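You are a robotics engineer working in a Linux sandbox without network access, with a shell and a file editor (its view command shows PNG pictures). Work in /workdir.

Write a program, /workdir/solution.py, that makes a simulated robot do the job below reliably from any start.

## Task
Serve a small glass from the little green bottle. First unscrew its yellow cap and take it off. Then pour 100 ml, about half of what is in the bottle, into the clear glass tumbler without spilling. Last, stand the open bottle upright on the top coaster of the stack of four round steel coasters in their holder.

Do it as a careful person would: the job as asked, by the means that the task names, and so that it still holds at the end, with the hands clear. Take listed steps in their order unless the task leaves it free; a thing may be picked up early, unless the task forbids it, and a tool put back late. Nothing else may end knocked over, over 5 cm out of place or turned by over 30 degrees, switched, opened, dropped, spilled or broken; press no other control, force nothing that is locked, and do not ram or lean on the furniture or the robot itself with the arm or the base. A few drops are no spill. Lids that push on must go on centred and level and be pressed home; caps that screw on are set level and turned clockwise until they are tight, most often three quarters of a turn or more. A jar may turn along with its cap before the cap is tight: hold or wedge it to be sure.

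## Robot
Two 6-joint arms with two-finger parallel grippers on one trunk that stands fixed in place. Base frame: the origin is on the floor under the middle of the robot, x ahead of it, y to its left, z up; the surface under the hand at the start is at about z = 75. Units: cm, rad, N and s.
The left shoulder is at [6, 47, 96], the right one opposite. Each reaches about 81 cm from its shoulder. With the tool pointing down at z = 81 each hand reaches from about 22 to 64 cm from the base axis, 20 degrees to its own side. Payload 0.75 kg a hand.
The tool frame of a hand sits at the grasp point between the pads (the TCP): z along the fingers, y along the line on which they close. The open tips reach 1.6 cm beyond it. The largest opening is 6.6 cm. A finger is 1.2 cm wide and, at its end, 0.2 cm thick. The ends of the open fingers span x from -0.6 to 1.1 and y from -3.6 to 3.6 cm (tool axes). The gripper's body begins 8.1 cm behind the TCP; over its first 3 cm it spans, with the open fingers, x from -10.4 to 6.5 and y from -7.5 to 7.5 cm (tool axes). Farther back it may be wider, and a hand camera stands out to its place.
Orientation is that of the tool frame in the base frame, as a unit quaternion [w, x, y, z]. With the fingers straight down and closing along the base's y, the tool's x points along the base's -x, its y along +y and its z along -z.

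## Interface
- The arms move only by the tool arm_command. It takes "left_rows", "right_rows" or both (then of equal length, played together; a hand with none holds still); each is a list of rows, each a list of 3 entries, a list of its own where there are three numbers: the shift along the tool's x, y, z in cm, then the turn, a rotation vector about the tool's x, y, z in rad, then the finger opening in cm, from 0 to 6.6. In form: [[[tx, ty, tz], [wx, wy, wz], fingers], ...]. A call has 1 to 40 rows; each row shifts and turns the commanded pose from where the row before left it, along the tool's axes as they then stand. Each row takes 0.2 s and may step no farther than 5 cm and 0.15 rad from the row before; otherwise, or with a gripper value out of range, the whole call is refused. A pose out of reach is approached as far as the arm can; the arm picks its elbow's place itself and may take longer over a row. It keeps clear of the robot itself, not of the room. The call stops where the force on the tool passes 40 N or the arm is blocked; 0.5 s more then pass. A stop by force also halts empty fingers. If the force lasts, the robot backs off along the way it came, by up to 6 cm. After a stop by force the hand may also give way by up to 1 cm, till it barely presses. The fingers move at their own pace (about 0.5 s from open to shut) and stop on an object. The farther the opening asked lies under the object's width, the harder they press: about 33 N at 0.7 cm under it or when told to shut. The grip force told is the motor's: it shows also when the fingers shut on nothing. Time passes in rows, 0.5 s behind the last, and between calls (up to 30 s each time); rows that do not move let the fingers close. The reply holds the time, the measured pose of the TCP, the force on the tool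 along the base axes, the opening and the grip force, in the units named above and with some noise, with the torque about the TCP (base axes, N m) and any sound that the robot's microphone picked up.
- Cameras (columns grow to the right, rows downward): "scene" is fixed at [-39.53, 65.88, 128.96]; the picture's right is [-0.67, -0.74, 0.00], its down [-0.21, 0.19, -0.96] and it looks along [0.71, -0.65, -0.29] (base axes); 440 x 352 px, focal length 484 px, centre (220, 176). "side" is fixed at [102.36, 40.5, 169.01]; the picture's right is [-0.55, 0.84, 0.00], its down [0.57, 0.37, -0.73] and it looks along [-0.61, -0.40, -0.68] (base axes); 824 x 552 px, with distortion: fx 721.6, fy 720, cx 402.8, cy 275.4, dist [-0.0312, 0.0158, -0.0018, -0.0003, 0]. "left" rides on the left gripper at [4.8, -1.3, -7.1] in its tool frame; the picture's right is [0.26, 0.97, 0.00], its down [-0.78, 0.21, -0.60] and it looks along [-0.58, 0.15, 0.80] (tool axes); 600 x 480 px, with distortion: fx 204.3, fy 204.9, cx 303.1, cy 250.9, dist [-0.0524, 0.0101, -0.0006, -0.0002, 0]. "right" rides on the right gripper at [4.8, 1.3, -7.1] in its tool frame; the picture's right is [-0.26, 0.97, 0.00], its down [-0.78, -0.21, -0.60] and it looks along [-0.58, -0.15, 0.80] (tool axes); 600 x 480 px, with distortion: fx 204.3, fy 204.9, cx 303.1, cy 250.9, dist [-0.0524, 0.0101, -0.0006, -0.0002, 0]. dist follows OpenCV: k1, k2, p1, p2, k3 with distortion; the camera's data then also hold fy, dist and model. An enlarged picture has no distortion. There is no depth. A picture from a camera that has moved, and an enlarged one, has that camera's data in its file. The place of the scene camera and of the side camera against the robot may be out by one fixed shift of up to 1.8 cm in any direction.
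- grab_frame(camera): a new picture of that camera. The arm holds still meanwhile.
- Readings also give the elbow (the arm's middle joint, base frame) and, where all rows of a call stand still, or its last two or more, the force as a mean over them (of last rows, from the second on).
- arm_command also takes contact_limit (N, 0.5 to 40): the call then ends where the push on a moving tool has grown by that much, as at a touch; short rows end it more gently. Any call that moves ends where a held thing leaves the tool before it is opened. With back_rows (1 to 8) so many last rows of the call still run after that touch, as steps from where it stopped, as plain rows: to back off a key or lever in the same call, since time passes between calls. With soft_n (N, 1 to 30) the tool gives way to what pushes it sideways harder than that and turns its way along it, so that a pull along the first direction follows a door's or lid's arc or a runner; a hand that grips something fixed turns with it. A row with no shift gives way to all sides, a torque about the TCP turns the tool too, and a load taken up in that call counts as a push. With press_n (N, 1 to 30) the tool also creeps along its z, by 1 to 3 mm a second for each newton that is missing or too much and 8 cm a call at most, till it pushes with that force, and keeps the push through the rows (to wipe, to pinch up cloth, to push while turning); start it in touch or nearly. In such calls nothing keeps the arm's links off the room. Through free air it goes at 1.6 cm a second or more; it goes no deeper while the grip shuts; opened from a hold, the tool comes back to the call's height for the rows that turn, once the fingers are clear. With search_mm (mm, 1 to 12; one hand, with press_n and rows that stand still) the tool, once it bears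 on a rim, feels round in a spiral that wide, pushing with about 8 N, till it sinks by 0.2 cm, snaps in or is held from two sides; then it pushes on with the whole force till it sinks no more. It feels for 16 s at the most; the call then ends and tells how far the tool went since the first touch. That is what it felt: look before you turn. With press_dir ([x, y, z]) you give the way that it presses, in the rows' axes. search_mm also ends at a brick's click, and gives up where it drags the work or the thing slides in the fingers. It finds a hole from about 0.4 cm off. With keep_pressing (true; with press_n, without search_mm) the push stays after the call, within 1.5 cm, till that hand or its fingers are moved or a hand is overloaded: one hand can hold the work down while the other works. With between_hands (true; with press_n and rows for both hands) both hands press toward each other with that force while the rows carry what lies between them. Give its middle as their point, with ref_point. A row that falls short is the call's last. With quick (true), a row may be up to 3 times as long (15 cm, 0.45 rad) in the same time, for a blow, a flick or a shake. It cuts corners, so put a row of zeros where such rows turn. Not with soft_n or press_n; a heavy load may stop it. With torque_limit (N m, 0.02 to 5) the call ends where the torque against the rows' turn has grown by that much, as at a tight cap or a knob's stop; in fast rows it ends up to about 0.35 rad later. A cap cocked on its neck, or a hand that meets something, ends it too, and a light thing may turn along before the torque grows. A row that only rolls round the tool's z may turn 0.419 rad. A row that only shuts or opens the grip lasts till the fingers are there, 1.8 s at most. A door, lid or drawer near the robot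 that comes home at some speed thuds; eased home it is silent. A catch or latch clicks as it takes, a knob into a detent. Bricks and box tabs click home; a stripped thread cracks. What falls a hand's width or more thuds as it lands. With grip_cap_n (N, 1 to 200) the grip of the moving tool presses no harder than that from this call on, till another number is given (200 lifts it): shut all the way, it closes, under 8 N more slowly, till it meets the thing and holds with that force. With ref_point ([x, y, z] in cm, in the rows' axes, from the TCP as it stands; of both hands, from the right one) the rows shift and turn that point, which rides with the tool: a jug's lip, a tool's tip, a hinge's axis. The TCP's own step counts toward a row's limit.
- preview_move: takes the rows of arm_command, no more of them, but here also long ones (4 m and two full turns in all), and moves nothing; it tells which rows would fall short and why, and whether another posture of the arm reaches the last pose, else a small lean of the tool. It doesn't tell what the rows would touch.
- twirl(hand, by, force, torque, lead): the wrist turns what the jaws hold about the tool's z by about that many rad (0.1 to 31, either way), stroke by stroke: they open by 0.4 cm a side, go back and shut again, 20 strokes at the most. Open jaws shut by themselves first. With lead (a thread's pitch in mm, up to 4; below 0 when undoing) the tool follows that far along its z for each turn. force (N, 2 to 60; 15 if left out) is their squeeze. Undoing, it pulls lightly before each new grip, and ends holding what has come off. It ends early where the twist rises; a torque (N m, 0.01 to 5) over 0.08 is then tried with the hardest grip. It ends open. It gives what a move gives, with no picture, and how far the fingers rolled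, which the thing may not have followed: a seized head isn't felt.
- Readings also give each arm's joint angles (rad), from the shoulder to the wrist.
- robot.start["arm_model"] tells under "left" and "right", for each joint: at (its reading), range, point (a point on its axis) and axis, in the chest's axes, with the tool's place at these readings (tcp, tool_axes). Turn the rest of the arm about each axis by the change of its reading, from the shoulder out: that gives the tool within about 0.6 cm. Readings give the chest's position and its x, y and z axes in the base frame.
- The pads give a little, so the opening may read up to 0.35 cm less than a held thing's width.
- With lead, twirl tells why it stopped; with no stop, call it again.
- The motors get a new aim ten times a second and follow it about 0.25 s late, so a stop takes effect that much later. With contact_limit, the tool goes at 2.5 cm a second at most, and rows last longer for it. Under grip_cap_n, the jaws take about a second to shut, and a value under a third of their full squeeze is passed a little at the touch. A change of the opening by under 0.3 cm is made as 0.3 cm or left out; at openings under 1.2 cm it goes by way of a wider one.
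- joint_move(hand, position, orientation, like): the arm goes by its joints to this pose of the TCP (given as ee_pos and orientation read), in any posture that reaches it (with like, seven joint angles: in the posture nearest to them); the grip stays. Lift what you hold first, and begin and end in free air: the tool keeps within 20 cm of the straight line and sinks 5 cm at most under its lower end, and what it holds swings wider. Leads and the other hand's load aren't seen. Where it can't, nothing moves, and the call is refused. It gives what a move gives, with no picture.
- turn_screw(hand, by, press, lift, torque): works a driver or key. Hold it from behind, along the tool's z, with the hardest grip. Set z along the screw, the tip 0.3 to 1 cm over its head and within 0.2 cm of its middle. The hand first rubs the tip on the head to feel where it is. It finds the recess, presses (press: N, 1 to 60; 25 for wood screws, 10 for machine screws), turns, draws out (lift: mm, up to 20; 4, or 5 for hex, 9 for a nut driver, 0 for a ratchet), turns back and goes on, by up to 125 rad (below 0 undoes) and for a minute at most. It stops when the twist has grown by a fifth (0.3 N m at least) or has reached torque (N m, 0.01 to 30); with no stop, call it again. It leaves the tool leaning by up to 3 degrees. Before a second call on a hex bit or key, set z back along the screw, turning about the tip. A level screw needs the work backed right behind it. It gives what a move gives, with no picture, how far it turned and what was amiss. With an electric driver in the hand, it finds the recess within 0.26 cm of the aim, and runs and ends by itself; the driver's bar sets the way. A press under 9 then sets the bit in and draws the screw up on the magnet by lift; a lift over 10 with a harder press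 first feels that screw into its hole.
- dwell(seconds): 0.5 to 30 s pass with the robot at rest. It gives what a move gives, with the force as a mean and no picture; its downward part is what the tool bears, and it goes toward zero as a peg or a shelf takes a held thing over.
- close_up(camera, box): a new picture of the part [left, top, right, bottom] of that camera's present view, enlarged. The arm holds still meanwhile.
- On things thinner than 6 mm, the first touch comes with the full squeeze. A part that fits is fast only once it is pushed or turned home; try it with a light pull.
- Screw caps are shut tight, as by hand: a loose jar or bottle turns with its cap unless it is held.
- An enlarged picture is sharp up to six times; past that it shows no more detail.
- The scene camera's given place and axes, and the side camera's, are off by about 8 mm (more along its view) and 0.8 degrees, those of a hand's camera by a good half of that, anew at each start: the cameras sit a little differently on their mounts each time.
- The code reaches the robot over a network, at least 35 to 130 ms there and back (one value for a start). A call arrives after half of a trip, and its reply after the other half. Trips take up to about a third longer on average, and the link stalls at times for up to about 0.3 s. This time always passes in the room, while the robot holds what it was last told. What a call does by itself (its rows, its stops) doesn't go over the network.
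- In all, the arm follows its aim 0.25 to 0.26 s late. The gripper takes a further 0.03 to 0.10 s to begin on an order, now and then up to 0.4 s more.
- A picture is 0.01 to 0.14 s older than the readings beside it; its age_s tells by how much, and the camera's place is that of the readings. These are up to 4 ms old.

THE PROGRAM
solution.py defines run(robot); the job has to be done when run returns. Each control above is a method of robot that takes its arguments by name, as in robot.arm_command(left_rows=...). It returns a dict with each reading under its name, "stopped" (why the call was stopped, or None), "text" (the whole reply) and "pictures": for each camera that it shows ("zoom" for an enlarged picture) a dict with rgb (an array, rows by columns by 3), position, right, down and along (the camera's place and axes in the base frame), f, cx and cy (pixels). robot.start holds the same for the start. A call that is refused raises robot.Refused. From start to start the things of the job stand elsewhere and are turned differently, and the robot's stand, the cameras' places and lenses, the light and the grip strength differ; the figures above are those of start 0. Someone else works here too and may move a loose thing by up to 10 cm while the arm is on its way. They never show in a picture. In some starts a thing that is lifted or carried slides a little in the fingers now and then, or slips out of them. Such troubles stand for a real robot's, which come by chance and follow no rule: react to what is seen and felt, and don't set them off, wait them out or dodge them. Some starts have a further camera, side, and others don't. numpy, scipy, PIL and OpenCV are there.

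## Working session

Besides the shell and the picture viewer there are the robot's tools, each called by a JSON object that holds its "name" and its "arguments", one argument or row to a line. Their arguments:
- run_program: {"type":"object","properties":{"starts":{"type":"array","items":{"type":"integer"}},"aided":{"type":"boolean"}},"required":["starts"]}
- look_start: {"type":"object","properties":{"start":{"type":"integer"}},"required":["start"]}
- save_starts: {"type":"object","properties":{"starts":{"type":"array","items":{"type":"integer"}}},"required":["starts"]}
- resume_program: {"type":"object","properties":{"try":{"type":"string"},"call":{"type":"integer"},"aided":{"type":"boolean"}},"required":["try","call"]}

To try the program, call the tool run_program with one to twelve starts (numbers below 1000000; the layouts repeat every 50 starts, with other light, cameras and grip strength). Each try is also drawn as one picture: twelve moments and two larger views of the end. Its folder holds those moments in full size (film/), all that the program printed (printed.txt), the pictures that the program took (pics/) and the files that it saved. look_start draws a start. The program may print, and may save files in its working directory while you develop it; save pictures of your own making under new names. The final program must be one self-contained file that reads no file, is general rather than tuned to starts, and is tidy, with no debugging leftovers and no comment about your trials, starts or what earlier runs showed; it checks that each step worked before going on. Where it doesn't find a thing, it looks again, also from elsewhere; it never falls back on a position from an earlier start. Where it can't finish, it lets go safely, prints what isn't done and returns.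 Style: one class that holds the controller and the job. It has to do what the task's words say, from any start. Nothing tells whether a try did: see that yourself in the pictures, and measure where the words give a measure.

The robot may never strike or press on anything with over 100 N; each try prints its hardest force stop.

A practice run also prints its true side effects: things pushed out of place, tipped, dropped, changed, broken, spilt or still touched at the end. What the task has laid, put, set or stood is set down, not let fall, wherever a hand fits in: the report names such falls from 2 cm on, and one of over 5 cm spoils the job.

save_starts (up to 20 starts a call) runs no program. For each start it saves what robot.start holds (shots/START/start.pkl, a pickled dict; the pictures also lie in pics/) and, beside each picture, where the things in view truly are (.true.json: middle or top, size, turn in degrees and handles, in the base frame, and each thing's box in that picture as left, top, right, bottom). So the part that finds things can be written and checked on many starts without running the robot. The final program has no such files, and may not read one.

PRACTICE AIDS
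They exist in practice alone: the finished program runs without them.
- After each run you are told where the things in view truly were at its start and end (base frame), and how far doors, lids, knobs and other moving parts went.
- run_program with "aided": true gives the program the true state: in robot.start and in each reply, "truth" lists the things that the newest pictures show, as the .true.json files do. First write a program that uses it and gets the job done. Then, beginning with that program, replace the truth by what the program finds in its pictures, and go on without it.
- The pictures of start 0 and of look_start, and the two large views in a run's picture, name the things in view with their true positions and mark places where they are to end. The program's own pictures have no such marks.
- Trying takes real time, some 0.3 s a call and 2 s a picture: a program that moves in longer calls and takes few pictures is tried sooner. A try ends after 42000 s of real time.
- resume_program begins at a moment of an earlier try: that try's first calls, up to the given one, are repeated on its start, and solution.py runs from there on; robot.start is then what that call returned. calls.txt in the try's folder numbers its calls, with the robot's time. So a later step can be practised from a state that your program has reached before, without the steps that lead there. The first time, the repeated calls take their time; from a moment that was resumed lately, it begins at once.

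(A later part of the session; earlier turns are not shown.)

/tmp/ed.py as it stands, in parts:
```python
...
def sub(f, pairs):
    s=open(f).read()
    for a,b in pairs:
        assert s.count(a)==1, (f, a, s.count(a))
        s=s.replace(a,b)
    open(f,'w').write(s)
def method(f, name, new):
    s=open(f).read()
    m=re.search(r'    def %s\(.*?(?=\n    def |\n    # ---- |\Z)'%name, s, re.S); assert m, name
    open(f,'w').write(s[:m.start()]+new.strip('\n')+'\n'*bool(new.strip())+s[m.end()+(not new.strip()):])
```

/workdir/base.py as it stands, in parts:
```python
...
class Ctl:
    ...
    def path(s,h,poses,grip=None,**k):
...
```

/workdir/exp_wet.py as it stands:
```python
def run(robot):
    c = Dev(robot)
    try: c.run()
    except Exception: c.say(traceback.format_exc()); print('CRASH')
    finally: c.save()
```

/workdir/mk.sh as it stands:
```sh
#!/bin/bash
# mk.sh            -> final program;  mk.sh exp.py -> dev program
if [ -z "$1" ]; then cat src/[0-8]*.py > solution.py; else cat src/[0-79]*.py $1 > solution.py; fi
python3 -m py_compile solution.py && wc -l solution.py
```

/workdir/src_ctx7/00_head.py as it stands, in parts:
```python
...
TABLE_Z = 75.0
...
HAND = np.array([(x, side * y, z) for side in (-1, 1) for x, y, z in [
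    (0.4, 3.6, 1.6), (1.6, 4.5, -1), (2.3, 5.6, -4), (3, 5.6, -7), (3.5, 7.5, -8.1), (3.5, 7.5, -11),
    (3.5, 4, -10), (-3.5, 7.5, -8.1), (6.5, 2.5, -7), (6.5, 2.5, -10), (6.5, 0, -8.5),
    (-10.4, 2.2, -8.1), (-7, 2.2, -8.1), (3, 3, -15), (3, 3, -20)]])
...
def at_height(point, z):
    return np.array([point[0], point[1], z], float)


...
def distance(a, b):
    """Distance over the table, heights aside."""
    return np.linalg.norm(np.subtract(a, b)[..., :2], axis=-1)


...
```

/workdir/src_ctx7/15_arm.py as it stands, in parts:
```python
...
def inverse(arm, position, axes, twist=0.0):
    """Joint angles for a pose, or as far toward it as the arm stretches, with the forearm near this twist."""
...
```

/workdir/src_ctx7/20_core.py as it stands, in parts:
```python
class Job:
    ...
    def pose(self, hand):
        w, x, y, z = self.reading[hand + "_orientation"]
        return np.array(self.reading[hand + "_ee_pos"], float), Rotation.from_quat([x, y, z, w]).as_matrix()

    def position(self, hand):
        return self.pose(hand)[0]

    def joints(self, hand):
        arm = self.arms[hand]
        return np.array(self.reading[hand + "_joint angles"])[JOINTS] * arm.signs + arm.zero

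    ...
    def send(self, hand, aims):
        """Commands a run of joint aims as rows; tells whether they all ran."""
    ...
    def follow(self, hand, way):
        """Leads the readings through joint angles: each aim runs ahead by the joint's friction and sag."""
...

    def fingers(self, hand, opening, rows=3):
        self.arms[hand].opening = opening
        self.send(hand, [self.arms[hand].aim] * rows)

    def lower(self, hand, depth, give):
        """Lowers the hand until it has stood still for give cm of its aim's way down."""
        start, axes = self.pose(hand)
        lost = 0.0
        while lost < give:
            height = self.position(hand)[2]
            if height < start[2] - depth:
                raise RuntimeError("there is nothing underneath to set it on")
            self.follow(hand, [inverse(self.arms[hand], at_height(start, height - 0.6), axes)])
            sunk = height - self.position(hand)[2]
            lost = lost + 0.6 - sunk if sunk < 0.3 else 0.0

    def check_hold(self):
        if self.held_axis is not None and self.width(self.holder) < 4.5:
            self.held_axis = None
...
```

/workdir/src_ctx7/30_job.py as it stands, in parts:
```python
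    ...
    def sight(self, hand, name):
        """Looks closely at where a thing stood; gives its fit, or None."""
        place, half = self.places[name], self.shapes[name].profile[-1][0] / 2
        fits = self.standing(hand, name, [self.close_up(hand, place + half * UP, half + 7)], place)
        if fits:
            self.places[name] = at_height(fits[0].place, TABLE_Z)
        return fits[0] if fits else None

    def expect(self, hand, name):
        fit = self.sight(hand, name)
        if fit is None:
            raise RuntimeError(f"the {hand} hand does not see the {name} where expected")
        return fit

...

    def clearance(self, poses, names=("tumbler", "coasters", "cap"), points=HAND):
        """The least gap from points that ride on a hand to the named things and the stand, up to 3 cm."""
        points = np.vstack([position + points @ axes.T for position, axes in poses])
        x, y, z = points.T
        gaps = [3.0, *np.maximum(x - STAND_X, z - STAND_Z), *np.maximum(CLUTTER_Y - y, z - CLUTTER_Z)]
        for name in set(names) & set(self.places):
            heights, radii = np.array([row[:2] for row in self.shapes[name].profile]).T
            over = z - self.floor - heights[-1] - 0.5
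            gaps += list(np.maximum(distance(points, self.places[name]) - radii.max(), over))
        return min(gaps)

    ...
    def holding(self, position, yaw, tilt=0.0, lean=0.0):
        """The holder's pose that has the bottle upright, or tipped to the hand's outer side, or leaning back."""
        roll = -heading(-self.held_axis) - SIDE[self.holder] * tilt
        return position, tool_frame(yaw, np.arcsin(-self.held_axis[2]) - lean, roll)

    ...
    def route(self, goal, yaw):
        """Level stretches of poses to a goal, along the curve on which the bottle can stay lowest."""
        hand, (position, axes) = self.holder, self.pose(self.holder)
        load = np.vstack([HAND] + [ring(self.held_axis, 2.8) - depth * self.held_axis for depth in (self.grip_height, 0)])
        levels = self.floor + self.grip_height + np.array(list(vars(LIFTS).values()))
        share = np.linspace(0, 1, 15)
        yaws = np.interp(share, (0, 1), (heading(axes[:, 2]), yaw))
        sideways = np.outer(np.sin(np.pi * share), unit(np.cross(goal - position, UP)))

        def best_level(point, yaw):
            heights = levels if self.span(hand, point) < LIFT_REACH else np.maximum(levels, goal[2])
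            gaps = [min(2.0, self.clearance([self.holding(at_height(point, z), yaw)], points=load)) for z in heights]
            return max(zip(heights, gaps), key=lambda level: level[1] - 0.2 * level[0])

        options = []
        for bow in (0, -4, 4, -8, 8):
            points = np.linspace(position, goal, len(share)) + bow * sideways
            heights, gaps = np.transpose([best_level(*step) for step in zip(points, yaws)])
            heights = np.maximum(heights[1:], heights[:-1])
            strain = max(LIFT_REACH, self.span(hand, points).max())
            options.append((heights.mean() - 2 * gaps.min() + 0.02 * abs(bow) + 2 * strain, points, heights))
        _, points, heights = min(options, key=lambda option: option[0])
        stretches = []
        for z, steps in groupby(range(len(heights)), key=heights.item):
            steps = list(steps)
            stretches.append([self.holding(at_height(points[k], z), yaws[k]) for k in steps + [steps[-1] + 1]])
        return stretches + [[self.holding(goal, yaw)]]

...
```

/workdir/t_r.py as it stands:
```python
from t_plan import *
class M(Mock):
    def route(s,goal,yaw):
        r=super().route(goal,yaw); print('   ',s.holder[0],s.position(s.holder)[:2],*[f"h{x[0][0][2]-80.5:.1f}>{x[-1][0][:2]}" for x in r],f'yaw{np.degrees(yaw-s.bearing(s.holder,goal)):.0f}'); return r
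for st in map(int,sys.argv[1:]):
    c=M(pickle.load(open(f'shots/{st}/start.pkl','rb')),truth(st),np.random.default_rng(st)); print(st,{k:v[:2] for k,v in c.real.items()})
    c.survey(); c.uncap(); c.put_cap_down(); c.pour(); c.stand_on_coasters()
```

```bash
cd /workdir && cat > /tmp/e1.py <<'EOF'
import sys; sys.path.insert(0,'/tmp')
from ed import *
method('src/20_core.py','fingers','''
    def fingers(self, hand, opening, rows=3):
        self.arms[hand].opening = opening
        for _ in range(3):
            if self.send(hand, [self.arms[hand].aim] * rows):
                return
''')
method('src/20_core.py','lower','''
    def lower(self, hand, depth, give):
        """Lowers the hand until it has stood still for give cm of its aim's way down, then stops pressing."""
        arm, (start, axes) = self.arms[hand], self.pose(hand)
        lost, resting = 0.0, arm.aim
        while lost < give:
            height = self.position(hand)[2]
            if height < start[2] - depth:
                raise RuntimeError("there is nothing underneath to set it on")
            self.follow(hand, [inverse(arm, at_height(start, height - 0.6), axes, self.joints(hand)[3] * arm.side_on)])
            sunk = height - self.position(hand)[2]
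            lost, resting = (lost + 0.6 - sunk, resting) if sunk < 0.3 else (0.0, arm.aim)
        self.send(hand, [(arm.aim + 3 * resting) / 4])
''')
sub('src/20_core.py',[(", axes, self.joints(hand)[3] * arm.side_on)])",", axes)])")])
sub('src/30_job.py',[
('''                fit = self.sight(hand, name)
                if fit:
                    return fit
''','''                known, fit = self.places[name], self.sight(hand, name)
                if fit:
                    if distance(known, fit.place) < 3.5:
                        self.places[name] = at_height((known + fit.place) / 2, TABLE_Z)
                    return fit
'''),
('''    def clearance(self, poses, names=("tumbler", "coasters", "cap"), points=HAND):''','''    def clearance(self, poses, names=("tumbler", "coasters", "cap"), points=HAND, doubt=0.0):'''),
('''radii.max(), over))''','''radii.max() - doubt, over))'''),
('''            gaps = [min(2.0, self.clearance([self.holding(at_height(point, z), yaw)], points=load)) for z in heights]
''','''            poses = [self.holding(at_height(point, z), yaw) for z in heights]
            gaps = [min(2.0, self.clearance([pose], points=load, doubt=1.0)) for pose in poses]
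'''),
('''            heights = np.maximum(heights[1:], heights[:-1])
''','''            heights = np.r_[np.maximum(heights[1:], heights[:-1]), goal[2]]
            heights = np.minimum(np.maximum.accumulate(heights), np.maximum.accumulate(heights[::-1])[::-1])[:-1]
'''),
])
EOF
python3 /tmp/e1.py && time python3 t_plan.py | cut -c1-330 && python3 t_r.py 7 9 15 0 3
```

```text
0 123s high66/23 left spot[33.3 -4.1] cap[33.3 -4.1] aside[30.3  9.4] l-t l-c spot[45.7 13.9] {'coasters': (1.3, 'take_bottle'), 'twist': (1.4, 'carry'), 'torque': (1.7, 'carry'), 'upright': (-28.0, 'carry'), 'b-edge': (-3.5, 'pour')} 
1 141s high24/18 right spot[37.6  6.3] cap[37.6  6.3] aside[31.6 -4.2] r-t spot[48.3  0.3] left l-c spot[45.5 19. ] {'torque': (3.8, 'pour'), 'b-edge': (2.1, 'carry')} 
2 118s high18/18 left spot[37.5 -6. ] cap[37.5 -6. ] aside[31.5  4.5] l-t l-c spot[45.7 18.8] {'torque': (5.9, 'carry'), 'elbow': (1.4, 'watch')} 
3 138s high18/12 right spot[37.4  6.3] cap[37.4  6.3] aside[31.4 -4.2] r-t spot[35.5 -1.3] left l-c spot[45.7 14. ] {} 
4 97s high41/32 left cap[34.2 -3.4] aside[31.2 10.1] l-t l-c spot[46.2 18.8] {} 
5 115s high14/13 left spot[37.3 -5.5] cap[37.3 -5.5] aside[31.3  5. ] l-t l-c spot[45.7 18.8] {'coasters': (0.8, 'take_bottle')} 
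6 139s high50/20 right spot[37.7  6.8] cap[37.7  6.8] aside[31.7 -3.7] r-t spot[36.1 -0.8] left l-c spot[45.7 13.8] {} 
7 107s high47/14 left cap[35.  -4.8] aside[30.5  7.2] l-t l-c spot[46.1 13.9] {'b-edge': (3.5, 'carry')} 
8 147s high29/24 right spot[37.3  6.2] cap[37.3  6.2] aside[31.3 -4.3] r-t spot[34.6 -2.8] left l-c spot[46.  14.1] {'twist': (1.3, 'carry'), 'torque': (5.8, 'carry'), 'upright': (-29.0, 'carry')} 
9 141s high32/24 right spot[37.9  6.1] cap[37.9  6.1] aside[31.9 -4.4] r-t spot[33.5 -0.2] left l-c spot[46.  13.8] {'torque': (3.3, 'carry')} 
10 118s high62/20 left spot[32.9 -3.7] cap[32.9 -3.7] aside[32.9 11.3] l-t l-c spot[45.7 14. ] {'torque': (3.1, 'carry'), 'b-edge': (-3.6, 'pour')} 
11 118s high45/18 left spot[36.4 -5.5] cap[36.4 -5.5] aside[30.4  5. ] l-t l-c spot[46.4 13.7] {'torque': (3.2, 'pour')} 
12 139s high23/17 right spot[37.9  6.7] cap[37.9  6.7] aside[31.9 -3.8] r-t spot[36.2 -2.5] left l-c spot[45.7 14.2] {'torque': (3.3, 'pour')} 
13 148s high28/21 right spot[38.6  7.4] cap[38.6  7.4] aside[32.6 -3.1] r-t spot[35.4 -1.4] left l-c spot[46.3 13.7] {'twist': (1.4, 'carry'), 'upright': (-27.0, 'carry'), 'b-edge': (3.4, 'carry')} 
14 114s high53/19 left spot[37.4 -5.9] cap[37.4 -5.9] aside[31.4  4.6] l-t l-c spot[46.1 19.2] {'b-edge': (0.3, 'pour')} 
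15 129s high26/26 left spot[36.1 -5. ] cap[36.1 -5. ] aside[30.1  5.5] l-t l-c spot[46.1 19. ] {'twist': (1.4, 'carry'), 'torque': (-0.6, 'carry'), 'upright': (-29.0, 'carry')} 
16 116s high37/28 left spot[36.4 -5.2] cap[36.4 -5.2] aside[30.4  5.3] l-t l-c spot[45.6 19.3] {} 
17 124s high50/19 left spot[35.9 -4.8] cap[35.9 -4.8] aside[31.4  7.2] l-t l-c spot[46.3 18.8] {'b-edge': (2.9, 'pour')} 
18 113s high14/14 left spot[37.6 -5.8] cap[37.6 -5.8] aside[31.6  4.7] l-t l-c spot[46.1 18.8] {} 
19 146s high26/25 right spot[38.4  6.4] cap[38.4  6.4] aside[32.4 -4.1] r-t spot[36.8 -2.7] left l-c spot[45.9 13.7] {'torque': (-0.3, 'pour'), 'upright': (-28.0, 'carry')} 
20 142s high36/18 right spot[37.5  6.5] cap[37.5  6.5] aside[31.5 -4. ] r-t spot[35.8 -0.9] left l-c spot[46.  18.8] {'torque': (4.4, 'pour'), 'b-edge': (2.1, 'carry'), 'elbow': (1.4, 'watch')} 
21 120s high47/16 left cap[36.  -5.3] aside[30.   5.2] l-t l-c spot[46.  14.1] {'b-edge': (2.5, 'carry')} 
22 131s high47/24 left spot[37.1 -6.5] cap[37.1 -6.5] aside[31.1  4. ] l-t l-c spot[45.9 14.1] {'twist': (1.4, 'pour'), 'b-edge': (1.7, 'carry')} 
23 134s high26/13 right spot[37.7  7.2] cap[37.7  7.2] aside[31.7 -3.3] r-t spot[36.4 -0.3] left l-c spot[45.8 13.8] {} 
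24 166s high12/10 left spot[38.9 -6.7] cap[38.9 -6.7] aside[32.9  3.8] spot[37.4  2.3] right r-t spot[36.1  2.1] left l-c spot[46.  19.1] {'coasters': (1.0, 'take_bottle'), 'b-edge': (3.6, 'carry')} 
25 134s high16/11 right spot[38.3  7.4] cap[38.3  7.4] aside[32.3 -3.1] r-t spot[36.7 -1.4] left l-c spot[46.1 13.9] {} 
26 137s high33/14 right spot[38.2  6.6] cap[38.2  6.6] aside[32.2 -3.9] r-t spot[36.9 -0.9] left l-c spot[46.1 19.1] {'b-edge': (2.6, 'carry')} 
27 111s high30/23 left cap[36.6 -5.2] aside[30.6  5.3] l-t l-c spot[46.5 14.1] {} 
28 139s high22/16 right spot[38.2  7.5] cap[38.2  7.5] aside[32.2 -3. ] r-t spot[36.3 -1.5] left l-c spot[45.8 14.3] {} 
29 124s high49/16 left spot[35.4 -4.5] cap[35.4 -4.5] aside[30.9  7.5] l-t l-c spot[46.4 18.9] {'b-edge': (2.9, 'pour')} 
7 {'bottle': array([34.1, -9.3]), 'tumbler': array([48.6, -2. ]), 'coasters': array([46., 14.])}
    l [34.2 -9.3] h1.7>[30.5  7.2] h1.7>[30.5  7.2] yaw0
    l [30.5  7.2] h1.7>[29.9  0.8] h4.0>[37.1 -9.7] h5.7>[ 38.5 -10.6] h5.7>[ 38.5 -10.6] yaw-12
    l [ 38.3 -10. ] h4.0>[36.3  7.5] h5.7>[45.9 13.8] h5.7>[45.9 13.8] yaw15
9 {'bottle': array([45.8, -2.5]), 'tumbler': array([57.3, -2.2]), 'coasters': array([46., 14.])}
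    r [46.1 -2.6] h1.7>[37.9  6.1] h1.7>[37.9  6.1] yaw0
    r [37.8  6.2] h1.7>[31.9 -4.4] h1.7>[31.9 -4.4] yaw0
    r [31.9 -4.4] h1.7>[46.6  3.1] h5.7>[48.8  7.7] h5.7>[48.8  7.7] yaw12
    r [46.5  4.5] h5.7>[46.1  2.5] h1.7>[33.5 -0.2] h1.7>[33.5 -0.2] yaw0
    l [34.2 -0.7] h4.0>[39.1  5.6] h5.7>[45.7 14. ] h5.7>[45.7 14. ] yaw15
15 {'bottle': array([43. ,  4.7]), 'tumbler': array([59.1,  0.9]), 'coasters': array([46., 19.])}
    l [43.5  4.4] h1.7>[36.1 -5. ] h1.7>[36.1 -5. ] yaw0
    l [36.6 -4.9] h1.7>[30.1  5.5] h1.7>[30.1  5.5] yaw0
    l [30.1  5.5] h1.7>[46.7 -2.4] h5.7>[50.8 -9.2] h5.7>[50.8 -9.2] yaw-13
    l [46.8 -4.2] h1.7>[39.1 10.6] h5.7>[46.  19.2] h5.7>[46.  19.2] yaw15
0 {'bottle': array([49.3,  3.4]), 'tumbler': array([ 44.4, -10.3]), 'coasters': array([46., 14.])}
    l [49.2  3.2] h4.0>[47.   2.2] h1.7>[33.3 -4.1] h1.7>[33.3 -4.1] yaw0
    l [33.  -4.2] h1.7>[30.3  9.4] h1.7>[30.3  9.4] yaw0
    l [30.3  9.4] h1.7>[31.   3.7] h4.0>[ 33.  -11.6] h5.7>[ 33.8 -17.3] h5.7>[ 33.8 -17.3] yaw-12
    l [ 31.8 -13.2] h4.0>[36.4  9. ] h5.7>[46.  13.8] h5.7>[46.  13.8] yaw15
3 {'bottle': array([35.4, -1.4]), 'tumbler': array([55.5, -4.8]), 'coasters': array([46., 14.])}
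    r [35.3 -1.2] h1.7>[37.4  6.3] h1.7>[37.4  6.3] yaw0
    r [37.4  6.3] h1.7>[31.4 -4.2] h1.7>[31.4 -4.2] yaw0
    r [31.4 -4.2] h1.7>[46.6  3.3] h5.7>[47.3  4.7] h5.7>[47.3  4.7] yaw12
    r [46.4  4.6] h1.7>[35.5 -1.3] h1.7>[35.5 -1.3] yaw0
    l [35.5 -1.8] h1.7>[45.3  0.1] h4.0>[48.2  4.7] h5.7>[45.9 14.4] h5.7>[45.9 14.4] yaw15
real	0m46.782s
user	0m45.750s
sys	0m0.173s
```

```bash
cd /workdir
./mk.sh exp_wet.py
```

```text
1139 solution.py
```

{"name": "run_program", "arguments": {
  "starts": [7,0,15,2],
  "aided": true
}}

```text
start 7: the program ran to its end; ended at 216 s after 203 calls; force stops 0; side effects: none; picture: runs/023_start7/film.png
truly, at the start (base frame, cm): smoothie bottle middle [34.1, -9.3, 82.4], turned 49.0 degrees; tumbler middle [48.6, -2.0, 79.6], turned -132.0 degrees; steel coaster middle [46.0, 14.0, 77.7], turned -90.0 degrees; lid middle [34.1, -9.3, 89.4], turned 49.0 degrees; steel coaster middle [46.0, 14.0, 77.0], turned -90.0 degrees; paper tissue middle [27.3, 37.5, 87.3], its own corners [[26.3, 39.9, 81.0], [28.1, 34.9, 81.0], [28.4, 34.6, 93.5], [26.4, 40.6, 93.5]], 5% lying open; steel coaster middle [46.0, 14.0, 76.3], turned -90.0 degrees; steel coaster middle [46.0, 14.0, 75.6], turned -90.0 degrees; coaster holder middle [46.0, 14.0, 76.8], turned -90.0 degrees; tissue box middle [27.2, 37.5, 81.4], turned -70.0 degrees
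truly, at the end (base frame, cm): smoothie bottle middle [46.1, 14.1, 85.5], turned 93.0 degrees; tumbler middle [48.6, -2.0, 79.6], turned -132.0 degrees; steel coaster middle [46.0, 14.1, 77.7], turned -90.0 degrees; lid middle [35.8, -5.0, 75.7], turned -9.0 degrees; paper tissue middle [27.3, 37.5, 87.3], its own corners [[26.3, 39.9, 81.0], [28.1, 34.9, 81.0], [28.4, 34.6, 93.5], [26.4, 40.6, 93.5]], 5% lying open; steel coaster middle [46.0, 14.1, 77.0], turned -90.0 degrees; steel coaster middle [46.0, 14.0, 76.3], turned -90.0 degrees; steel coaster middle [46.0, 14.0, 75.6], turned -90.0 degrees; coaster holder middle [46.0, 14.0, 76.8], turned -90.0 degrees; tissue box middle [27.2, 37.5, 81.4], turned -70.0 degrees; marble paperweight middle [63.5, 9.0, 78.6], turned -80.0 degrees; potted ivy middle [37.0, 58.2, 84.1], turned -90.0 degrees
truly, parts that move: near keyboard accent key slides from 0 (shut) to 4 (open) mm: -0 at the start, -0 to -0 on the way, -0 at the end; near keyboard escape key slides from 0 (shut) to 4 (open) mm: -0 at the start, -0 to -0 on the way, -0 at the end; near keyboard tab key slides from 0 (shut) to 4 (open) mm: -0 at the start, -0 to -0 on the way, -0 at the end; near keyboard ctrl key slides from 0 (shut) to 4 (open) mm: -0 at the start, -0 to -0 on the way, -0 at the end; near keyboard caps key slides from 0 (shut) to 4 (open) mm: -0 at the start, -0 to -0 on the way, -0 at the end; near keyboard shift key slides from 0 (shut) to 4 (open) mm: -0 at the start, -0 to -0 on the way, -0 at the end; near keyboard fn key slides from 0 (shut) to 4 (open) mm: -0 at the start, -0 to -0 on the way, -0 at the end; near keyboard function one key slides from 0 (shut) to 4 (open) mm: -0 at the start, -0 to -0 on the way, -0 at the end
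About 100 ml are in the tumbler.
Done: unscrewing the cap
Done: pouring 100 ml
Done: standing the bottle on the coasters

start 0: the program ran to its end; ended at 242 s after 219 calls; force stops 0; side effects: none; picture: runs/023_start0/film.png
truly, at the start (base frame, cm): smoothie bottle middle [49.3, 3.4, 82.4], turned 49.0 degrees; tumbler middle [44.4, -10.3, 79.6], turned 45.0 degrees; steel coaster middle [46.0, 14.0, 77.7], turned -90.0 degrees; lid middle [49.3, 3.4, 89.4], turned 49.0 degrees; paper tissue middle [27.3, 37.5, 87.3], its own corners [[26.3, 39.9, 81.0], [28.1, 34.9, 81.0], [28.4, 34.6, 93.5], [26.4, 40.6, 93.5]], 5% lying open; steel coaster middle [46.0, 14.0, 77.0], turned -90.0 degrees; steel coaster middle [46.0, 14.0, 76.3], turned -90.0 degrees; steel coaster middle [46.0, 14.0, 75.6], turned -90.0 degrees; coaster holder middle [46.0, 14.0, 76.8], turned -90.0 degrees; tissue box middle [27.2, 37.5, 81.4], turned -70.0 degrees; marble paperweight middle [63.5, 21.9, 78.6], turned -80.0 degrees
truly, at the end (base frame, cm): smoothie bottle middle [46.2, 13.9, 85.5], turned 42.0 degrees; tumbler middle [44.4, -10.3, 79.6], turned 45.0 degrees; steel coaster middle [46.0, 14.1, 77.7], turned -90.0 degrees; lid middle [34.0, -3.0, 75.7], turned -101.0 degrees; steel coaster middle [46.0, 14.1, 77.0], turned -90.0 degrees; steel coaster middle [46.0, 14.0, 76.3], turned -90.0 degrees; steel coaster middle [46.0, 14.0, 75.6], turned -90.0 degrees; paper tissue middle [27.3, 37.5, 87.3], its own corners [[26.3, 39.9, 81.0], [28.1, 34.9, 81.0], [28.4, 34.6, 93.5], [26.4, 40.6, 93.5]], 5% lying open; coaster holder middle [46.0, 14.0, 76.8], turned -90.0 degrees; tissue box middle [27.2, 37.5, 81.4], turned -70.0 degrees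; marble paperweight middle [63.5, 21.9, 78.6], turned -80.0 degrees; near keyboard ctrl key middle [76.3, 1.2, 76.9], slid to -0.0 (shut 0.0, open 0.4); potted ivy middle [37.0, 58.2, 84.1], turned -90.0 degrees; near keyboard accent key middle [75.9, 8.8, 77.1], slid to -0.0 (shut 0.0, open 0.4); near keyboard caps key middle [76.7, 5.1, 77.0], slid to -0.0 (shut 0.0, open 0.4); near keyboard tab key middle [76.4, 6.9, 77.0], slid to -0.0 (shut 0.0, open 0.4)
truly, parts that move: near keyboard escape key slides from 0 (shut) to 4 (open) mm: -0 at the start, -0 to -0 on the way, -0 at the end; near keyboard accent key slides from 0 (shut) to 4 (open) mm: -0 at the start, -0 to -0 on the way, -0 at the end; near keyboard tab key slides from 0 (shut) to 4 (open) mm: -0 at the start, -0 to -0 on the way, -0 at the end; near keyboard caps key slides from 0 (shut) to 4 (open) mm: -0 at the start, -0 to -0 on the way, -0 at the end; near keyboard ctrl key slides from 0 (shut) to 4 (open) mm: -0 at the start, -0 to -0 on the way, -0 at the end; near keyboard shift key slides from 0 (shut) to 4 (open) mm: -0 at the start, -0 to -0 on the way, -0 at the end; near keyboard function one key slides from 0 (shut) to 4 (open) mm: -0 at the start, -0 to -0 on the way, -0 at the end; near keyboard space key slides from 0 (shut) to 4 (open) mm: -0 at the start, -0 to -0 on the way, -0 at the end
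About 97 ml are in the tumbler.
Done: unscrewing the cap
Done: pouring 100 ml
Done: standing the bottle on the coasters

start 15: the program ran to its end; ended at 245 s after 227 calls; force stops 0; side effects: none; picture: runs/023_start15/film.png
truly, at the start (base frame, cm): smoothie bottle middle [43.0, 4.7, 82.4], turned 123.0 degrees; tumbler middle [59.1, 0.9, 79.6], turned -168.0 degrees; steel coaster middle [46.0, 19.0, 77.7], turned -90.0 degrees; lid middle [43.0, 4.7, 89.4], turned 123.0 degrees; paper tissue middle [27.3, 42.5, 87.3], its own corners [[26.3, 44.9, 81.0], [28.1, 39.9, 81.0], [28.4, 39.6, 93.5], [26.4, 45.6, 93.5]], 5% lying open; steel coaster middle [46.0, 19.0, 77.0], turned -90.0 degrees; steel coaster middle [46.0, 19.0, 76.3], turned -90.0 degrees; tissue box middle [27.2, 42.5, 81.4], turned -70.0 degrees; steel coaster middle [46.0, 19.0, 75.6], turned -90.0 degrees; coaster holder middle [46.0, 19.0, 76.8], turned -90.0 degrees
truly, at the end (base frame, cm): smoothie bottle middle [46.2, 18.7, 85.5], turned 137.0 degrees; tumbler middle [59.1, 0.9, 79.6], turned -168.0 degrees; steel coaster middle [46.1, 18.9, 77.7], turned -90.0 degrees; lid middle [36.6, -5.2, 75.7], turned -127.0 degrees; steel coaster middle [46.1, 18.9, 77.0], turned -90.0 degrees; steel coaster middle [46.0, 18.9, 76.3], turned -90.0 degrees; steel coaster middle [46.0, 19.0, 75.6], turned -90.0 degrees; coaster holder middle [46.0, 19.0, 76.8], turned -90.0 degrees; paper tissue middle [27.3, 42.5, 87.3], its own corners [[26.3, 44.9, 81.0], [28.1, 39.9, 81.0], [28.4, 39.6, 93.5], [26.4, 45.6, 93.5]], 5% lying open; tissue box middle [27.2, 42.5, 81.4], turned -70.0 degrees; marble paperweight middle [63.5, 30.3, 78.6], turned -80.0 degrees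; near keyboard ctrl key middle [76.3, 9.6, 76.9], slid to -0.0 (shut 0.0, open 0.4); near keyboard caps key middle [76.7, 13.5, 77.0], slid to -0.0 (shut 0.0, open 0.4)
truly, parts that move: near keyboard ctrl key slides from 0 (shut) to 4 (open) mm: -0 at the start, -0 to -0 on the way, -0 at the end; near keyboard accent key slides from 0 (shut) to 4 (open) mm: -0 at the start, -0 to -0 on the way, -0 at the end; near keyboard tab key slides from 0 (shut) to 4 (open) mm: -0 at the start, -0 to -0 on the way, -0 at the end; near keyboard caps key slides from 0 (shut) to 4 (open) mm: -0 at the start, -0 to -0 on the way, -0 at the end; near keyboard escape key slides from 0 (shut) to 4 (open) mm: -0 at the start, -0 to -0 on the way, -0 at the end; near keyboard shift key slides from 0 (shut) to 4 (open) mm: -0 at the start, -0 to -0 on the way, -0 at the end; near keyboard fn key slides from 0 (shut) to 4 (open) mm: -0 at the start, -0 to -0 on the way, -0 at the end; near keyboard alt key slides from 0 (shut) to 4 (open) mm: -0 at the start, -0 to -0 on the way, -0 at the end
About 111 ml are in the tumbler.
Done: unscrewing the cap
Done: pouring 100 ml
Done: standing the bottle on the coasters

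start 2: the program ran to its end; ended at 355 s after 289 calls; force stops 0; side effects: none; picture: runs/023_start2/film.png
truly, at the start (base frame, cm): smoothie bottle middle [38.2, 6.9, 82.4], turned -119.0 degrees; tumbler middle [59.0, 5.8, 79.6], turned 152.0 degrees; steel coaster middle [46.0, 19.0, 77.7], turned -90.0 degrees; lid middle [38.2, 6.9, 89.4], turned -119.0 degrees; paper tissue middle [27.3, 42.5, 87.3], its own corners [[26.3, 44.9, 81.0], [28.1, 39.9, 81.0], [28.4, 39.6, 93.5], [26.4, 45.6, 93.5]], 5% lying open; steel coaster middle [46.0, 19.0, 77.0], turned -90.0 degrees; steel coaster middle [46.0, 19.0, 76.3], turned -90.0 degrees; steel coaster middle [46.0, 19.0, 75.6], turned -90.0 degrees; coaster holder middle [46.0, 19.0, 76.8], turned -90.0 degrees; tissue box middle [27.2, 42.5, 81.4], turned -70.0 degrees
truly, at the end (base frame, cm): smoothie bottle middle [45.9, 18.6, 85.5], turned -114.0 degrees; tumbler middle [59.0, 5.8, 79.6], turned 152.0 degrees; steel coaster middle [46.0, 19.1, 77.7], turned -90.0 degrees; lid middle [39.6, -7.2, 75.7], turned -82.0 degrees; steel coaster middle [46.0, 19.1, 77.0], turned -90.0 degrees; steel coaster middle [46.0, 19.0, 76.3], turned -90.0 degrees; steel coaster middle [46.0, 19.0, 75.6], turned -90.0 degrees; coaster holder middle [46.0, 19.0, 76.8], turned -90.0 degrees; paper tissue middle [27.3, 42.5, 87.3], its own corners [[26.3, 44.9, 81.0], [28.1, 39.9, 81.0], [28.4, 39.6, 93.5], [26.4, 45.6, 93.5]], 5% lying open; tissue box middle [27.2, 42.5, 81.4], turned -70.0 degrees; marble paperweight middle [67.7, 21.0, 78.6], turned -80.0 degrees
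truly, parts that move: steel waste bin lid turns from 0 (shut) to 95 (open) degrees: -0 at the start, -0 to -0 on the way, -0 at the end; near keyboard escape key slides from 0 (shut) to 4 (open) mm: -0 at the start, -0 to -0 on the way, -0 at the end; near keyboard accent key slides from 0 (shut) to 4 (open) mm: -0 at the start, -0 to -0 on the way, -0 at the end; near keyboard tab key slides from 0 (shut) to 4 (open) mm: -0 at the start, -0 to -0 on the way, -0 at the end; near keyboard caps key slides from 0 (shut) to 4 (open) mm: -0 at the start, -0 to -0 on the way, -0 at the end; near keyboard ctrl key slides from 0 (shut) to 4 (open) mm: -0 at the start, -0 to -0 on the way, -0 at the end; near keyboard shift key slides from 0 (shut) to 4 (open) mm: -0 at the start, -0 to -0 on the way, -0 at the end; near keyboard fn key slides from 0 (shut) to 4 (open) mm: -0 at the start, -0 to -0 on the way, -0 at the end
Mishap: the right hand does not see the bottle where expected
About 102 ml are in the tumbler.
Done: unscrewing the cap
Done: pouring 100 ml
Done: standing the bottle on the coasters
```

```bash
cd /workdir; for s in 7 0 15 2; do echo == $s; grep -E "gauge|STOP|RECOVER|SOUND|NOFIT|lower" runs/023_start$s/notes.txt | cut -c1-150; done; grep -B12 -A12 RECOVER runs/023_start2/notes.txt | cut -c1-200
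```

```text
== 7
[101.2 w317 p25]  lower right [35.57 -5.36 78.97] [35.69 -5.16 76.88] [-9.8, -12.2, 7.4]
[133.7 w413 p41]  gauge 0.0 tilt 43.5 [ 41.03 -10.23  87.52] B[42.6, -8.4, 89.3] tilt 43
[134.8 w419 p43]  gauge 0.0 tilt 45.0 [ 40.89 -10.25  87.42] B[42.5, -8.4, 89.1] tilt 45
[136.5 w424 p45]  gauge 0.0 tilt 46.8 [ 40.91 -10.19  87.33] B[42.5, -8.3, 89.0] tilt 46
[138.3 w429 p47]  gauge 0.0 tilt 48.8 [ 40.94 -10.19  87.35] B[42.6, -8.3, 89.0] tilt 48
[140.0 w434 p49]  gauge 0.0 tilt 51.5 [ 40.95 -10.19  87.37] B[42.6, -8.3, 88.9] tilt 51
[141.8 w440 p51]  gauge 0.0 tilt 53.5 [ 40.89 -10.2   87.33] B[42.6, -8.3, 88.8] tilt 53
[143.5 w446 p53]  gauge 0.0 tilt 54.3 [ 40.87 -10.21  87.32] B[42.6, -8.3, 88.8] tilt 54
[145.2 w468 p55]  gauge 0.0 tilt 56.8 [ 40.93 -10.19  87.35] B[42.6, -8.2, 88.7] tilt 56
[147.0 w493 p57]  gauge 0.0 tilt 59.1 [ 40.9  -10.19  87.32] B[42.7, -8.2, 88.7] tilt 59
[148.8 w518 p59]  gauge 0.0 tilt 61.7 [ 40.88 -10.19  87.3 ] B[42.6, -8.2, 88.6] tilt 61
[150.5 w546 p61]  gauge 0.0 tilt 64.5 [ 40.87 -10.2   87.26] B[42.7, -8.1, 88.5] tilt 64
[152.2 w572 p63]  gauge 0.0 tilt 65.2 [ 40.83 -10.2   87.23] B[42.7, -8.1, 88.5] tilt 65
[154.0 w596 p65]  gauge 0.0 tilt 66.8 [ 40.89 -10.2   87.27] B[42.7, -8.1, 88.5] tilt 66
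[155.9 w629 p67]  gauge 0.0 tilt 69.4 [ 40.86 -10.19  87.22] B[42.7, -8.1, 88.4] tilt 69
[157.7 w665 p69]  gauge 0.0 tilt 71.9 [ 40.92 -10.19  87.22] B[42.8, -8.1, 88.3] tilt 71
[159.4 w705 p71]  gauge 2.0 tilt 73.8 [ 40.94 -10.2   87.28] B[42.8, -8.0, 88.2] tilt 73
[161.1 w746 p73]  gauge 18.1 tilt 76.5 [ 40.86 -10.19  87.25] B[42.7, -8.1, 88.1] tilt 76
[163.0 w808 p77]  gauge 42.4 tilt 78.9 [ 40.85 -10.19  87.25] B[42.8, -8.0, 88.1] tilt 79
[165.1 w865 p81]  gauge 52.8 tilt 80.8 [ 40.81 -10.2   87.26] B[42.7, -8.0, 88.0] tilt 81
[167.1 w920 p85]  gauge 73.1 tilt 82.6 [ 40.88 -10.22  87.34] B[42.8, -8.0, 88.0] tilt 83
[169.1 w972 p89]  gauge 81.4 tilt 83.3 [ 40.91 -10.23  87.37] B[42.8, -8.0, 88.0] tilt 83
[171.0 w1025 p93]  gauge 94.1 tilt 83.8 [ 40.88 -10.23  87.37] B[42.8, -8.0, 88.0] tilt 84
[172.9 w1083 p97]  gauge 99.2 tilt 84.3 [ 40.86 -10.24  87.37] B[42.8, -8.0, 88.0] tilt 84
[176.9 w1129 p100]  gauge 99.9 tilt 76.0 [ 40.83 -10.22  87.35] B[42.7, -8.1, 88.2] tilt 76
[207.9 w1255 p107]  lower left [46.02 13.16 84.39] [46.15 13.07 83.45] [5.6, -5.6, 1.7]
== 0
[60.4 w129 p21]  lower left [34.07 -3.01 80.86] [34.28 -3.2  79.91] [2.9, -5.7, -2.7]
[123.3 w303 p29]  lower right [34.05 -3.25 78.62] [34.09 -3.36 76.79] [6.1, 8.3, 13.2]
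[160.5 w408 p46]  gauge 0.0 tilt 43.0 [ 38.57 -16.12  88.03] B[38.0, -15.8, 89.5] tilt 43
[161.6 w414 p48]  gauge 0.0 tilt 46.0 [ 38.6  -16.11  87.95] B[38.1, -15.8, 89.3] tilt 46
[163.3 w419 p50]  gauge 0.0 tilt 46.4 [ 38.62 -16.12  87.94] B[38.2, -15.8, 89.3] tilt 46
[165.1 w424 p52]  gauge 0.0 tilt 50.1 [ 38.64 -16.12  87.93] B[38.2, -15.7, 89.2] tilt 49
[166.8 w429 p54]  gauge 0.0 tilt 51.3 [ 38.66 -16.1   87.89] B[38.3, -15.7, 89.1] tilt 51
[168.5 w435 p56]  gauge 0.0 tilt 52.4 [ 38.73 -16.1   87.88] B[38.4, -15.7, 89.1] tilt 52
[170.2 w441 p58]  gauge 0.0 tilt 55.5 [ 38.78 -16.09  87.86] B[38.5, -15.6, 89.0] tilt 55
[172.2 w467 p60]  gauge 0.0 tilt 58.1 [ 38.78 -16.07  87.8 ] B[38.4, -15.6, 88.8] tilt 57
[173.9 w492 p62]  gauge 0.0 tilt 59.5 [ 38.76 -16.06  87.75] B[38.5, -15.6, 88.7] tilt 59
[175.8 w516 p64]  gauge 0.0 tilt 63.5 [ 38.76 -16.05  87.71] B[38.6, -15.5, 88.6] tilt 63
[177.5 w540 p66]  gauge 0.0 tilt 64.6 [ 38.71 -16.06  87.66] B[38.5, -15.5, 88.5] tilt 64
[179.2 w567 p68]  gauge 0.0 tilt 67.2 [ 38.79 -16.05  87.7 ] B[38.6, -15.5, 88.5] tilt 66
[180.9 w595 p70]  gauge 0.0 tilt 69.0 [ 38.69 -16.04  87.6 ] B[38.6, -15.5, 88.3] tilt 68
[182.8 w626 p72]  gauge 0.0 tilt 70.0 [ 38.66 -16.06  87.6 ] B[38.6, -15.5, 88.3] tilt 69
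[184.5 w661 p74]  gauge 0.0 tilt 71.9 [ 38.68 -16.06  87.6 ] B[38.6, -15.5, 88.2] tilt 71
[186.3 w703 p76]  gauge 2.7 tilt 74.0 [ 38.69 -16.04  87.51] B[38.6, -15.5, 88.0] tilt 73
[188.2 w749 p78]  gauge 18.1 tilt 76.0 [ 38.74 -16.03  87.51] B[38.7, -15.4, 88.0] tilt 76
[190.0 w806 p82]  gauge 38.0 tilt 78.4 [ 38.66 -16.03  87.49] B[38.6, -15.4, 87.8] tilt 78
[191.9 w865 p86]  gauge 50.5 tilt 80.2 [ 38.8  -16.03  87.53] B[38.7, -15.4, 87.8] tilt 80
[193.9 w919 p90]  gauge 67.3 tilt 83.2 [ 38.81 -16.03  87.53] B[38.7, -15.4, 87.7] tilt 83
[195.9 w970 p94]  gauge 89.6 tilt 83.9 [ 38.8  -16.03  87.51] B[38.7, -15.4, 87.7] tilt 84
[197.9 w1020 p98]  gauge 98.2 tilt 83.9 [ 38.79 -16.05  87.5 ] B[38.7, -15.4, 87.7] tilt 84
[201.9 w1075 p101]  gauge 96.5 tilt 75.1 [ 38.68 -16.06  87.43] B[38.6, -15.5, 87.9] tilt 75
[234.2 w1171 p108]  lower left [47.03 15.11 83.78] [47.25 15.01 83.  ] [1.6, -3.3, -0.9]
== 15
[54.0 w117 p19]  lower left [36.36 -5.33 81.93] [36.47 -5.58 79.69] [-6.0, 8.6, 5.6]
[124.7 w327 p27]  lower right [36.41 -5.13 78.86] [36.61 -4.96 76.88] [-3.5, -7.2, 5.6]
[161.4 w423 p42]  gauge 0.0 tilt 43.4 [53.48 -6.54 87.7 ] B[53.6, -5.6, 89.6] tilt 44
[162.4 w428 p44]  gauge 0.0 tilt 46.1 [53.52 -6.53 87.73] B[53.7, -5.6, 89.5] tilt 46
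[164.1 w433 p46]  gauge 0.0 tilt 48.2 [53.45 -6.56 87.66] B[53.7, -5.6, 89.4] tilt 48
[165.8 w438 p48]  gauge 0.0 tilt 47.6 [53.53 -6.55 87.72] B[53.8, -5.6, 89.5] tilt 48
[167.5 w444 p50]  gauge 0.0 tilt 51.3 [53.59 -6.55 87.75] B[53.9, -5.5, 89.4] tilt 51
[169.2 w449 p52]  gauge 0.0 tilt 53.2 [53.51 -6.56 87.65] B[53.9, -5.5, 89.3] tilt 53
[170.9 w466 p54]  gauge 0.0 tilt 54.8 [53.69 -6.49 87.75] B[54.0, -5.4, 89.3] tilt 55
[172.6 w490 p56]  gauge 0.0 tilt 58.9 [53.54 -6.55 87.64] B[54.0, -5.4, 89.1] tilt 59
[174.3 w515 p58]  gauge 0.0 tilt 60.0 [53.53 -6.55 87.61] B[54.0, -5.4, 89.0] tilt 60
[176.0 w536 p60]  gauge 0.0 tilt 61.0 [53.64 -6.49 87.66] B[54.1, -5.3, 89.0] tilt 61
[177.7 w558 p62]  gauge 0.0 tilt 64.1 [53.52 -6.51 87.53] B[54.1, -5.3, 88.7] tilt 65
[179.4 w585 p64]  gauge 0.0 tilt 66.1 [53.53 -6.5  87.49] B[54.0, -5.3, 88.6] tilt 67
[181.0 w614 p66]  gauge 0.0 tilt 68.1 [53.55 -6.5  87.49] B[54.1, -5.2, 88.6] tilt 69
[182.7 w650 p68]  gauge 0.0 tilt 70.5 [53.55 -6.5  87.5 ] B[54.1, -5.2, 88.5] tilt 71
[184.5 w691 p70]  gauge 5.3 tilt 73.8 [53.59 -6.45 87.48] B[54.1, -5.1, 88.3] tilt 74
[186.2 w738 p74]  gauge 13.4 tilt 74.7 [53.52 -6.47 87.44] B[54.1, -5.1, 88.2] tilt 75
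[188.0 w787 p78]  gauge 20.1 tilt 77.1 [53.6  -6.46 87.44] B[54.2, -5.1, 88.2] tilt 78
[190.0 w843 p82]  gauge 31.7 tilt 78.8 [53.55 -6.46 87.37] B[54.2, -5.1, 88.0] tilt 79
[191.9 w895 p86]  gauge 64.0 tilt 81.9 [53.45 -6.49 87.28] B[54.1, -5.1, 87.8] tilt 82
[193.7 w945 p90]  gauge 71.3 tilt 81.8 [53.45 -6.49 87.28] B[54.1, -5.1, 87.9] tilt 82
[195.6 w995 p94]  gauge 80.7 tilt 83.6 [53.52 -6.51 87.37] B[54.1, -5.1, 87.9] tilt 84
[197.5 w1046 p98]  gauge 91.7 tilt 84.8 [53.5  -6.52 87.38] B[54.1, -5.1, 87.8] tilt 85
[199.2 w1095 p102]  gauge 98.0 tilt 84.8 [53.5  -6.52 87.37] B[54.1, -5.1, 87.8] tilt 85
[201.0 w1138 p106]  gauge 111.0 tilt 85.1 [53.5  -6.52 87.37] B[54.1, -5.1, 87.8] tilt 86
[204.8 w1181 p109]  gauge 110.8 tilt 76.0 [53.56 -6.53 87.42] B[54.2, -5.2, 88.2] tilt 76
[236.3 w1271 p115]  lower left [47.24 19.05 84.23] [47.45 18.93 83.15] [-1.3, 2.7, 6.8]
== 2
[52.9 w120 p19]  lower left [36.99 -5.59 82.36] [37.1  -5.85 80.24] [-4.8, 8.3, 3.9]
[82.3 w182 p23] STOP arm_command stopped in row 14 (right hand): the held thing left the tool; the commanded pose is now the measured one ['t: 82.3', 
[117.8 w274 p25] RECOVER the right hand does not see the bottle where expected
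[160.7 w400 p39]  lower left [39.11 -6.85 82.78] [39.16 -7.15 80.48] [-3.3, 2.2, -0.1]
[236.5 w567 p47]  lower right [39.17 -6.99 78.86] [39.35 -6.9  76.82] [-3.9, -4.7, 7.8]
[272.8 w647 p62]  gauge 0.0 tilt 45.1 [54.16 -1.48 87.93] B[54.4, -0.6, 89.1] tilt 44
[273.8 w652 p64]  gauge 0.0 tilt 46.6 [54.17 -1.46 87.9 ] B[54.4, -0.5, 89.0] tilt 46
[275.7 w658 p66]  gauge 0.0 tilt 49.5 [54.11 -1.41 87.76] B[54.4, -0.5, 88.8] tilt 49
[277.4 w663 p68]  gauge 0.0 tilt 51.3 [54.12 -1.4  87.69] B[54.5, -0.4, 88.7] tilt 51
[279.3 w668 p70]  gauge 0.0 tilt 53.2 [54.04 -1.38 87.6 ] B[54.4, -0.4, 88.6] tilt 53
[281.0 w673 p72]  gauge 0.0 tilt 55.0 [54.14 -1.36 87.62] B[54.5, -0.3, 88.5] tilt 55
[282.8 w690 p74]  gauge 0.0 tilt 58.2 [54.04 -1.38 87.46] B[54.5, -0.3, 88.3] tilt 58
[284.5 w696 p76]  gauge 0.0 tilt 58.3 [54.02 -1.37 87.41] B[54.5, -0.3, 88.2] tilt 58
[286.2 w721 p78]  gauge 0.0 tilt 61.5 [54.08 -1.34 87.41] B[54.6, -0.2, 88.1] tilt 62
[288.0 w748 p80]  gauge 0.0 tilt 63.4 [53.99 -1.35 87.31] B[54.5, -0.2, 88.0] tilt 64
[289.7 w772 p82]  gauge 0.0 tilt 65.0 [54.04 -1.33 87.32] B[54.5, -0.2, 87.9] tilt 65
[291.5 w800 p84]  gauge 0.0 tilt 67.1 [54.05 -1.34 87.32] B[54.6, -0.1, 87.9] tilt 68
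[293.3 w827 p86]  gauge 0.0 tilt 69.9 [54.09 -1.31 87.32] B[54.6, -0.1, 87.8] tilt 70
[295.1 w865 p88]  gauge 0.0 tilt 71.8 [54.12 -1.32 87.38] B[54.7, 0.0, 87.8] tilt 72
[296.9 w910 p90]  gauge 14.7 tilt 74.2 [54.07 -1.34 87.3 ] B[54.6, 0.0, 87.6] tilt 75
[298.6 w963 p94]  gauge 26.0 tilt 76.9 [53.93 -1.34 87.15] B[54.5, 0.0, 87.4] tilt 77
[300.6 w1018 p98]  gauge 36.7 tilt 77.6 [54.01 -1.3  87.17] B[54.6, 0.0, 87.4] tilt 78
[302.5 w1074 p102]  gauge 53.3 tilt 80.1 [54.05 -1.26 87.11] B[54.6, 0.1, 87.3] tilt 80
[304.4 w1128 p106]  gauge 68.7 tilt 82.3 [54.07 -1.27 87.15] B[54.6, 0.1, 87.2] tilt 83
[306.3 w1185 p110]  gauge 87.4 tilt 83.7 [53.91 -1.33 87.08] B[54.5, 0.0, 87.1] tilt 84
[308.3 w1234 p114]  gauge 97.2 tilt 82.1 [54.08 -1.27 87.2 ] B[54.6, 0.1, 87.3] tilt 82
[310.2 w1270 p118]  gauge 104.0 tilt 84.2 [53.93 -1.32 87.08] B[54.5, 0.0, 87.1] tilt 84
[314.2 w1309 p121]  gauge 102.1 tilt 74.3 [54.06 -1.29 87.15] B[54.6, 0.0, 87.5] tilt 74
[345.4 w1375 p127]  lower left [46.35 19.66 84.22] [46.48 19.4  83.39] [1.5, -1.7, -0.9]
[351.6 w1383 p128] STOP arm_command None ['t: 351.6', "left hand out of reach, approached as far as the arm can: row 6 (row 6: the arm can't take that
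[352.3 w1384 p128] STOP arm_command None ['t: 352.3', "left hand out of reach, approached as far as the arm can: row 1 (row 1: the arm can't take that
[99.0 w225 p23] UNSCREW False L [37.65 -5.16 82.73] [ 1.01  1.59  0.03 -0.83 -0.03] helper [36.31 -4.85 97.04] B[36.8, -5.3, 82.7] tilt 12
[112.9 w261 p24]  see r bottle q0.62 e[-0.24  2.71  0.67] a8.8 0.38
[117.8 w274 p25]  see r bottle
[117.8 w274 p25] Traceback (most recent call last):
  File "solution.py", line 1129, in f
    r = getattr(Job, n)(self, *a, **k); self.say(n.upper(), r if isinstance(r, bool) else '', self.holder[0].upper(), self.position(self.holder), self.joints(self.holder)[1:], 'helper', self.position(
  File "solution.py", line 867, in grip_cap
    fit = self.expect(hand, "bottle")
  File "solution.py", line 586, in expect
    raise RuntimeError(f"the {hand} hand does not see the {name} where expected")
RuntimeError: the right hand does not see the bottle where expected

[117.8 w274 p25] RECOVER the right hand does not see the bottle where expected
[119.5 w279 p25]  fingers right 6.6 6.6 at [36.11 -3.45 93.44] moved [ 0.16  0.16 -0.06] B[36.7, -5.3, 82.7] tilt 12 lid [36.6, -3.9, 89.5]
[129.1 w302 p25] LET_GO  L [37.64 -5.2  82.74] [ 1.01  1.59  0.03 -0.83 -0.03] helper [ 27.91 -19.07 108.89] B[36.7, -5.3, 82.7] tilt 12
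[129.8 w311 p30]  see r tumbler q0.48 e[-0.55  0.88  0.68] a1.5 0.42 0.40
[129.8 w313 p30]  see r coasters q0.55 e[-0.5   0.15  0.03] a1.6 0.54 0.53
[138.2 w341 p35]  see r tumbler q0.48 e[ 0.38 -0.12  0.32] a1.6 0.41 0.40
[138.2 w343 p35]  see r coasters q0.64 e[ 1.04 -0.05 -1.54] a1.3 0.63 0.63 0.60 0.48
[138.2 w343 p35] survey tumbler [-0.09  0.38] coasters [0.27 0.05] bottle [-0.24  2.81]
[144.5 w357 p35]  fingers left 6.6 6.59 at [37.48 -5.32 82.76] moved [-0.15 -0.11  0.02] B[37.2, -6.9, 82.4] tilt 1 lid [37.3, -6.9, 89.5]
[146.3 w363 p36]  see l bottle q0.62 e[0.64 0.6  0.05] a1.3 0.39
[147.8 w368 p37]  see l bottle q0.66 e[0.65 0.6  0.04] a1.0 0.41 0.40
[150.9 w375 p37]  fingers left 4.0 5.15 at [37.77 -6.63 80.47] moved [ 0.05  0.   -0.08] B[37.0, -6.9, 82.4] tilt 0 lid [37.0, -6.9, 89.4]
[150.9 w375 p37] REGRIP  L [37.77 -6.63 80.47] [ 1.    1.48  0.03 -0.49  0.  ] helper [ 45.4  -26.25 108.82] B[37.0, -6.9, 82.4] tilt 0
```

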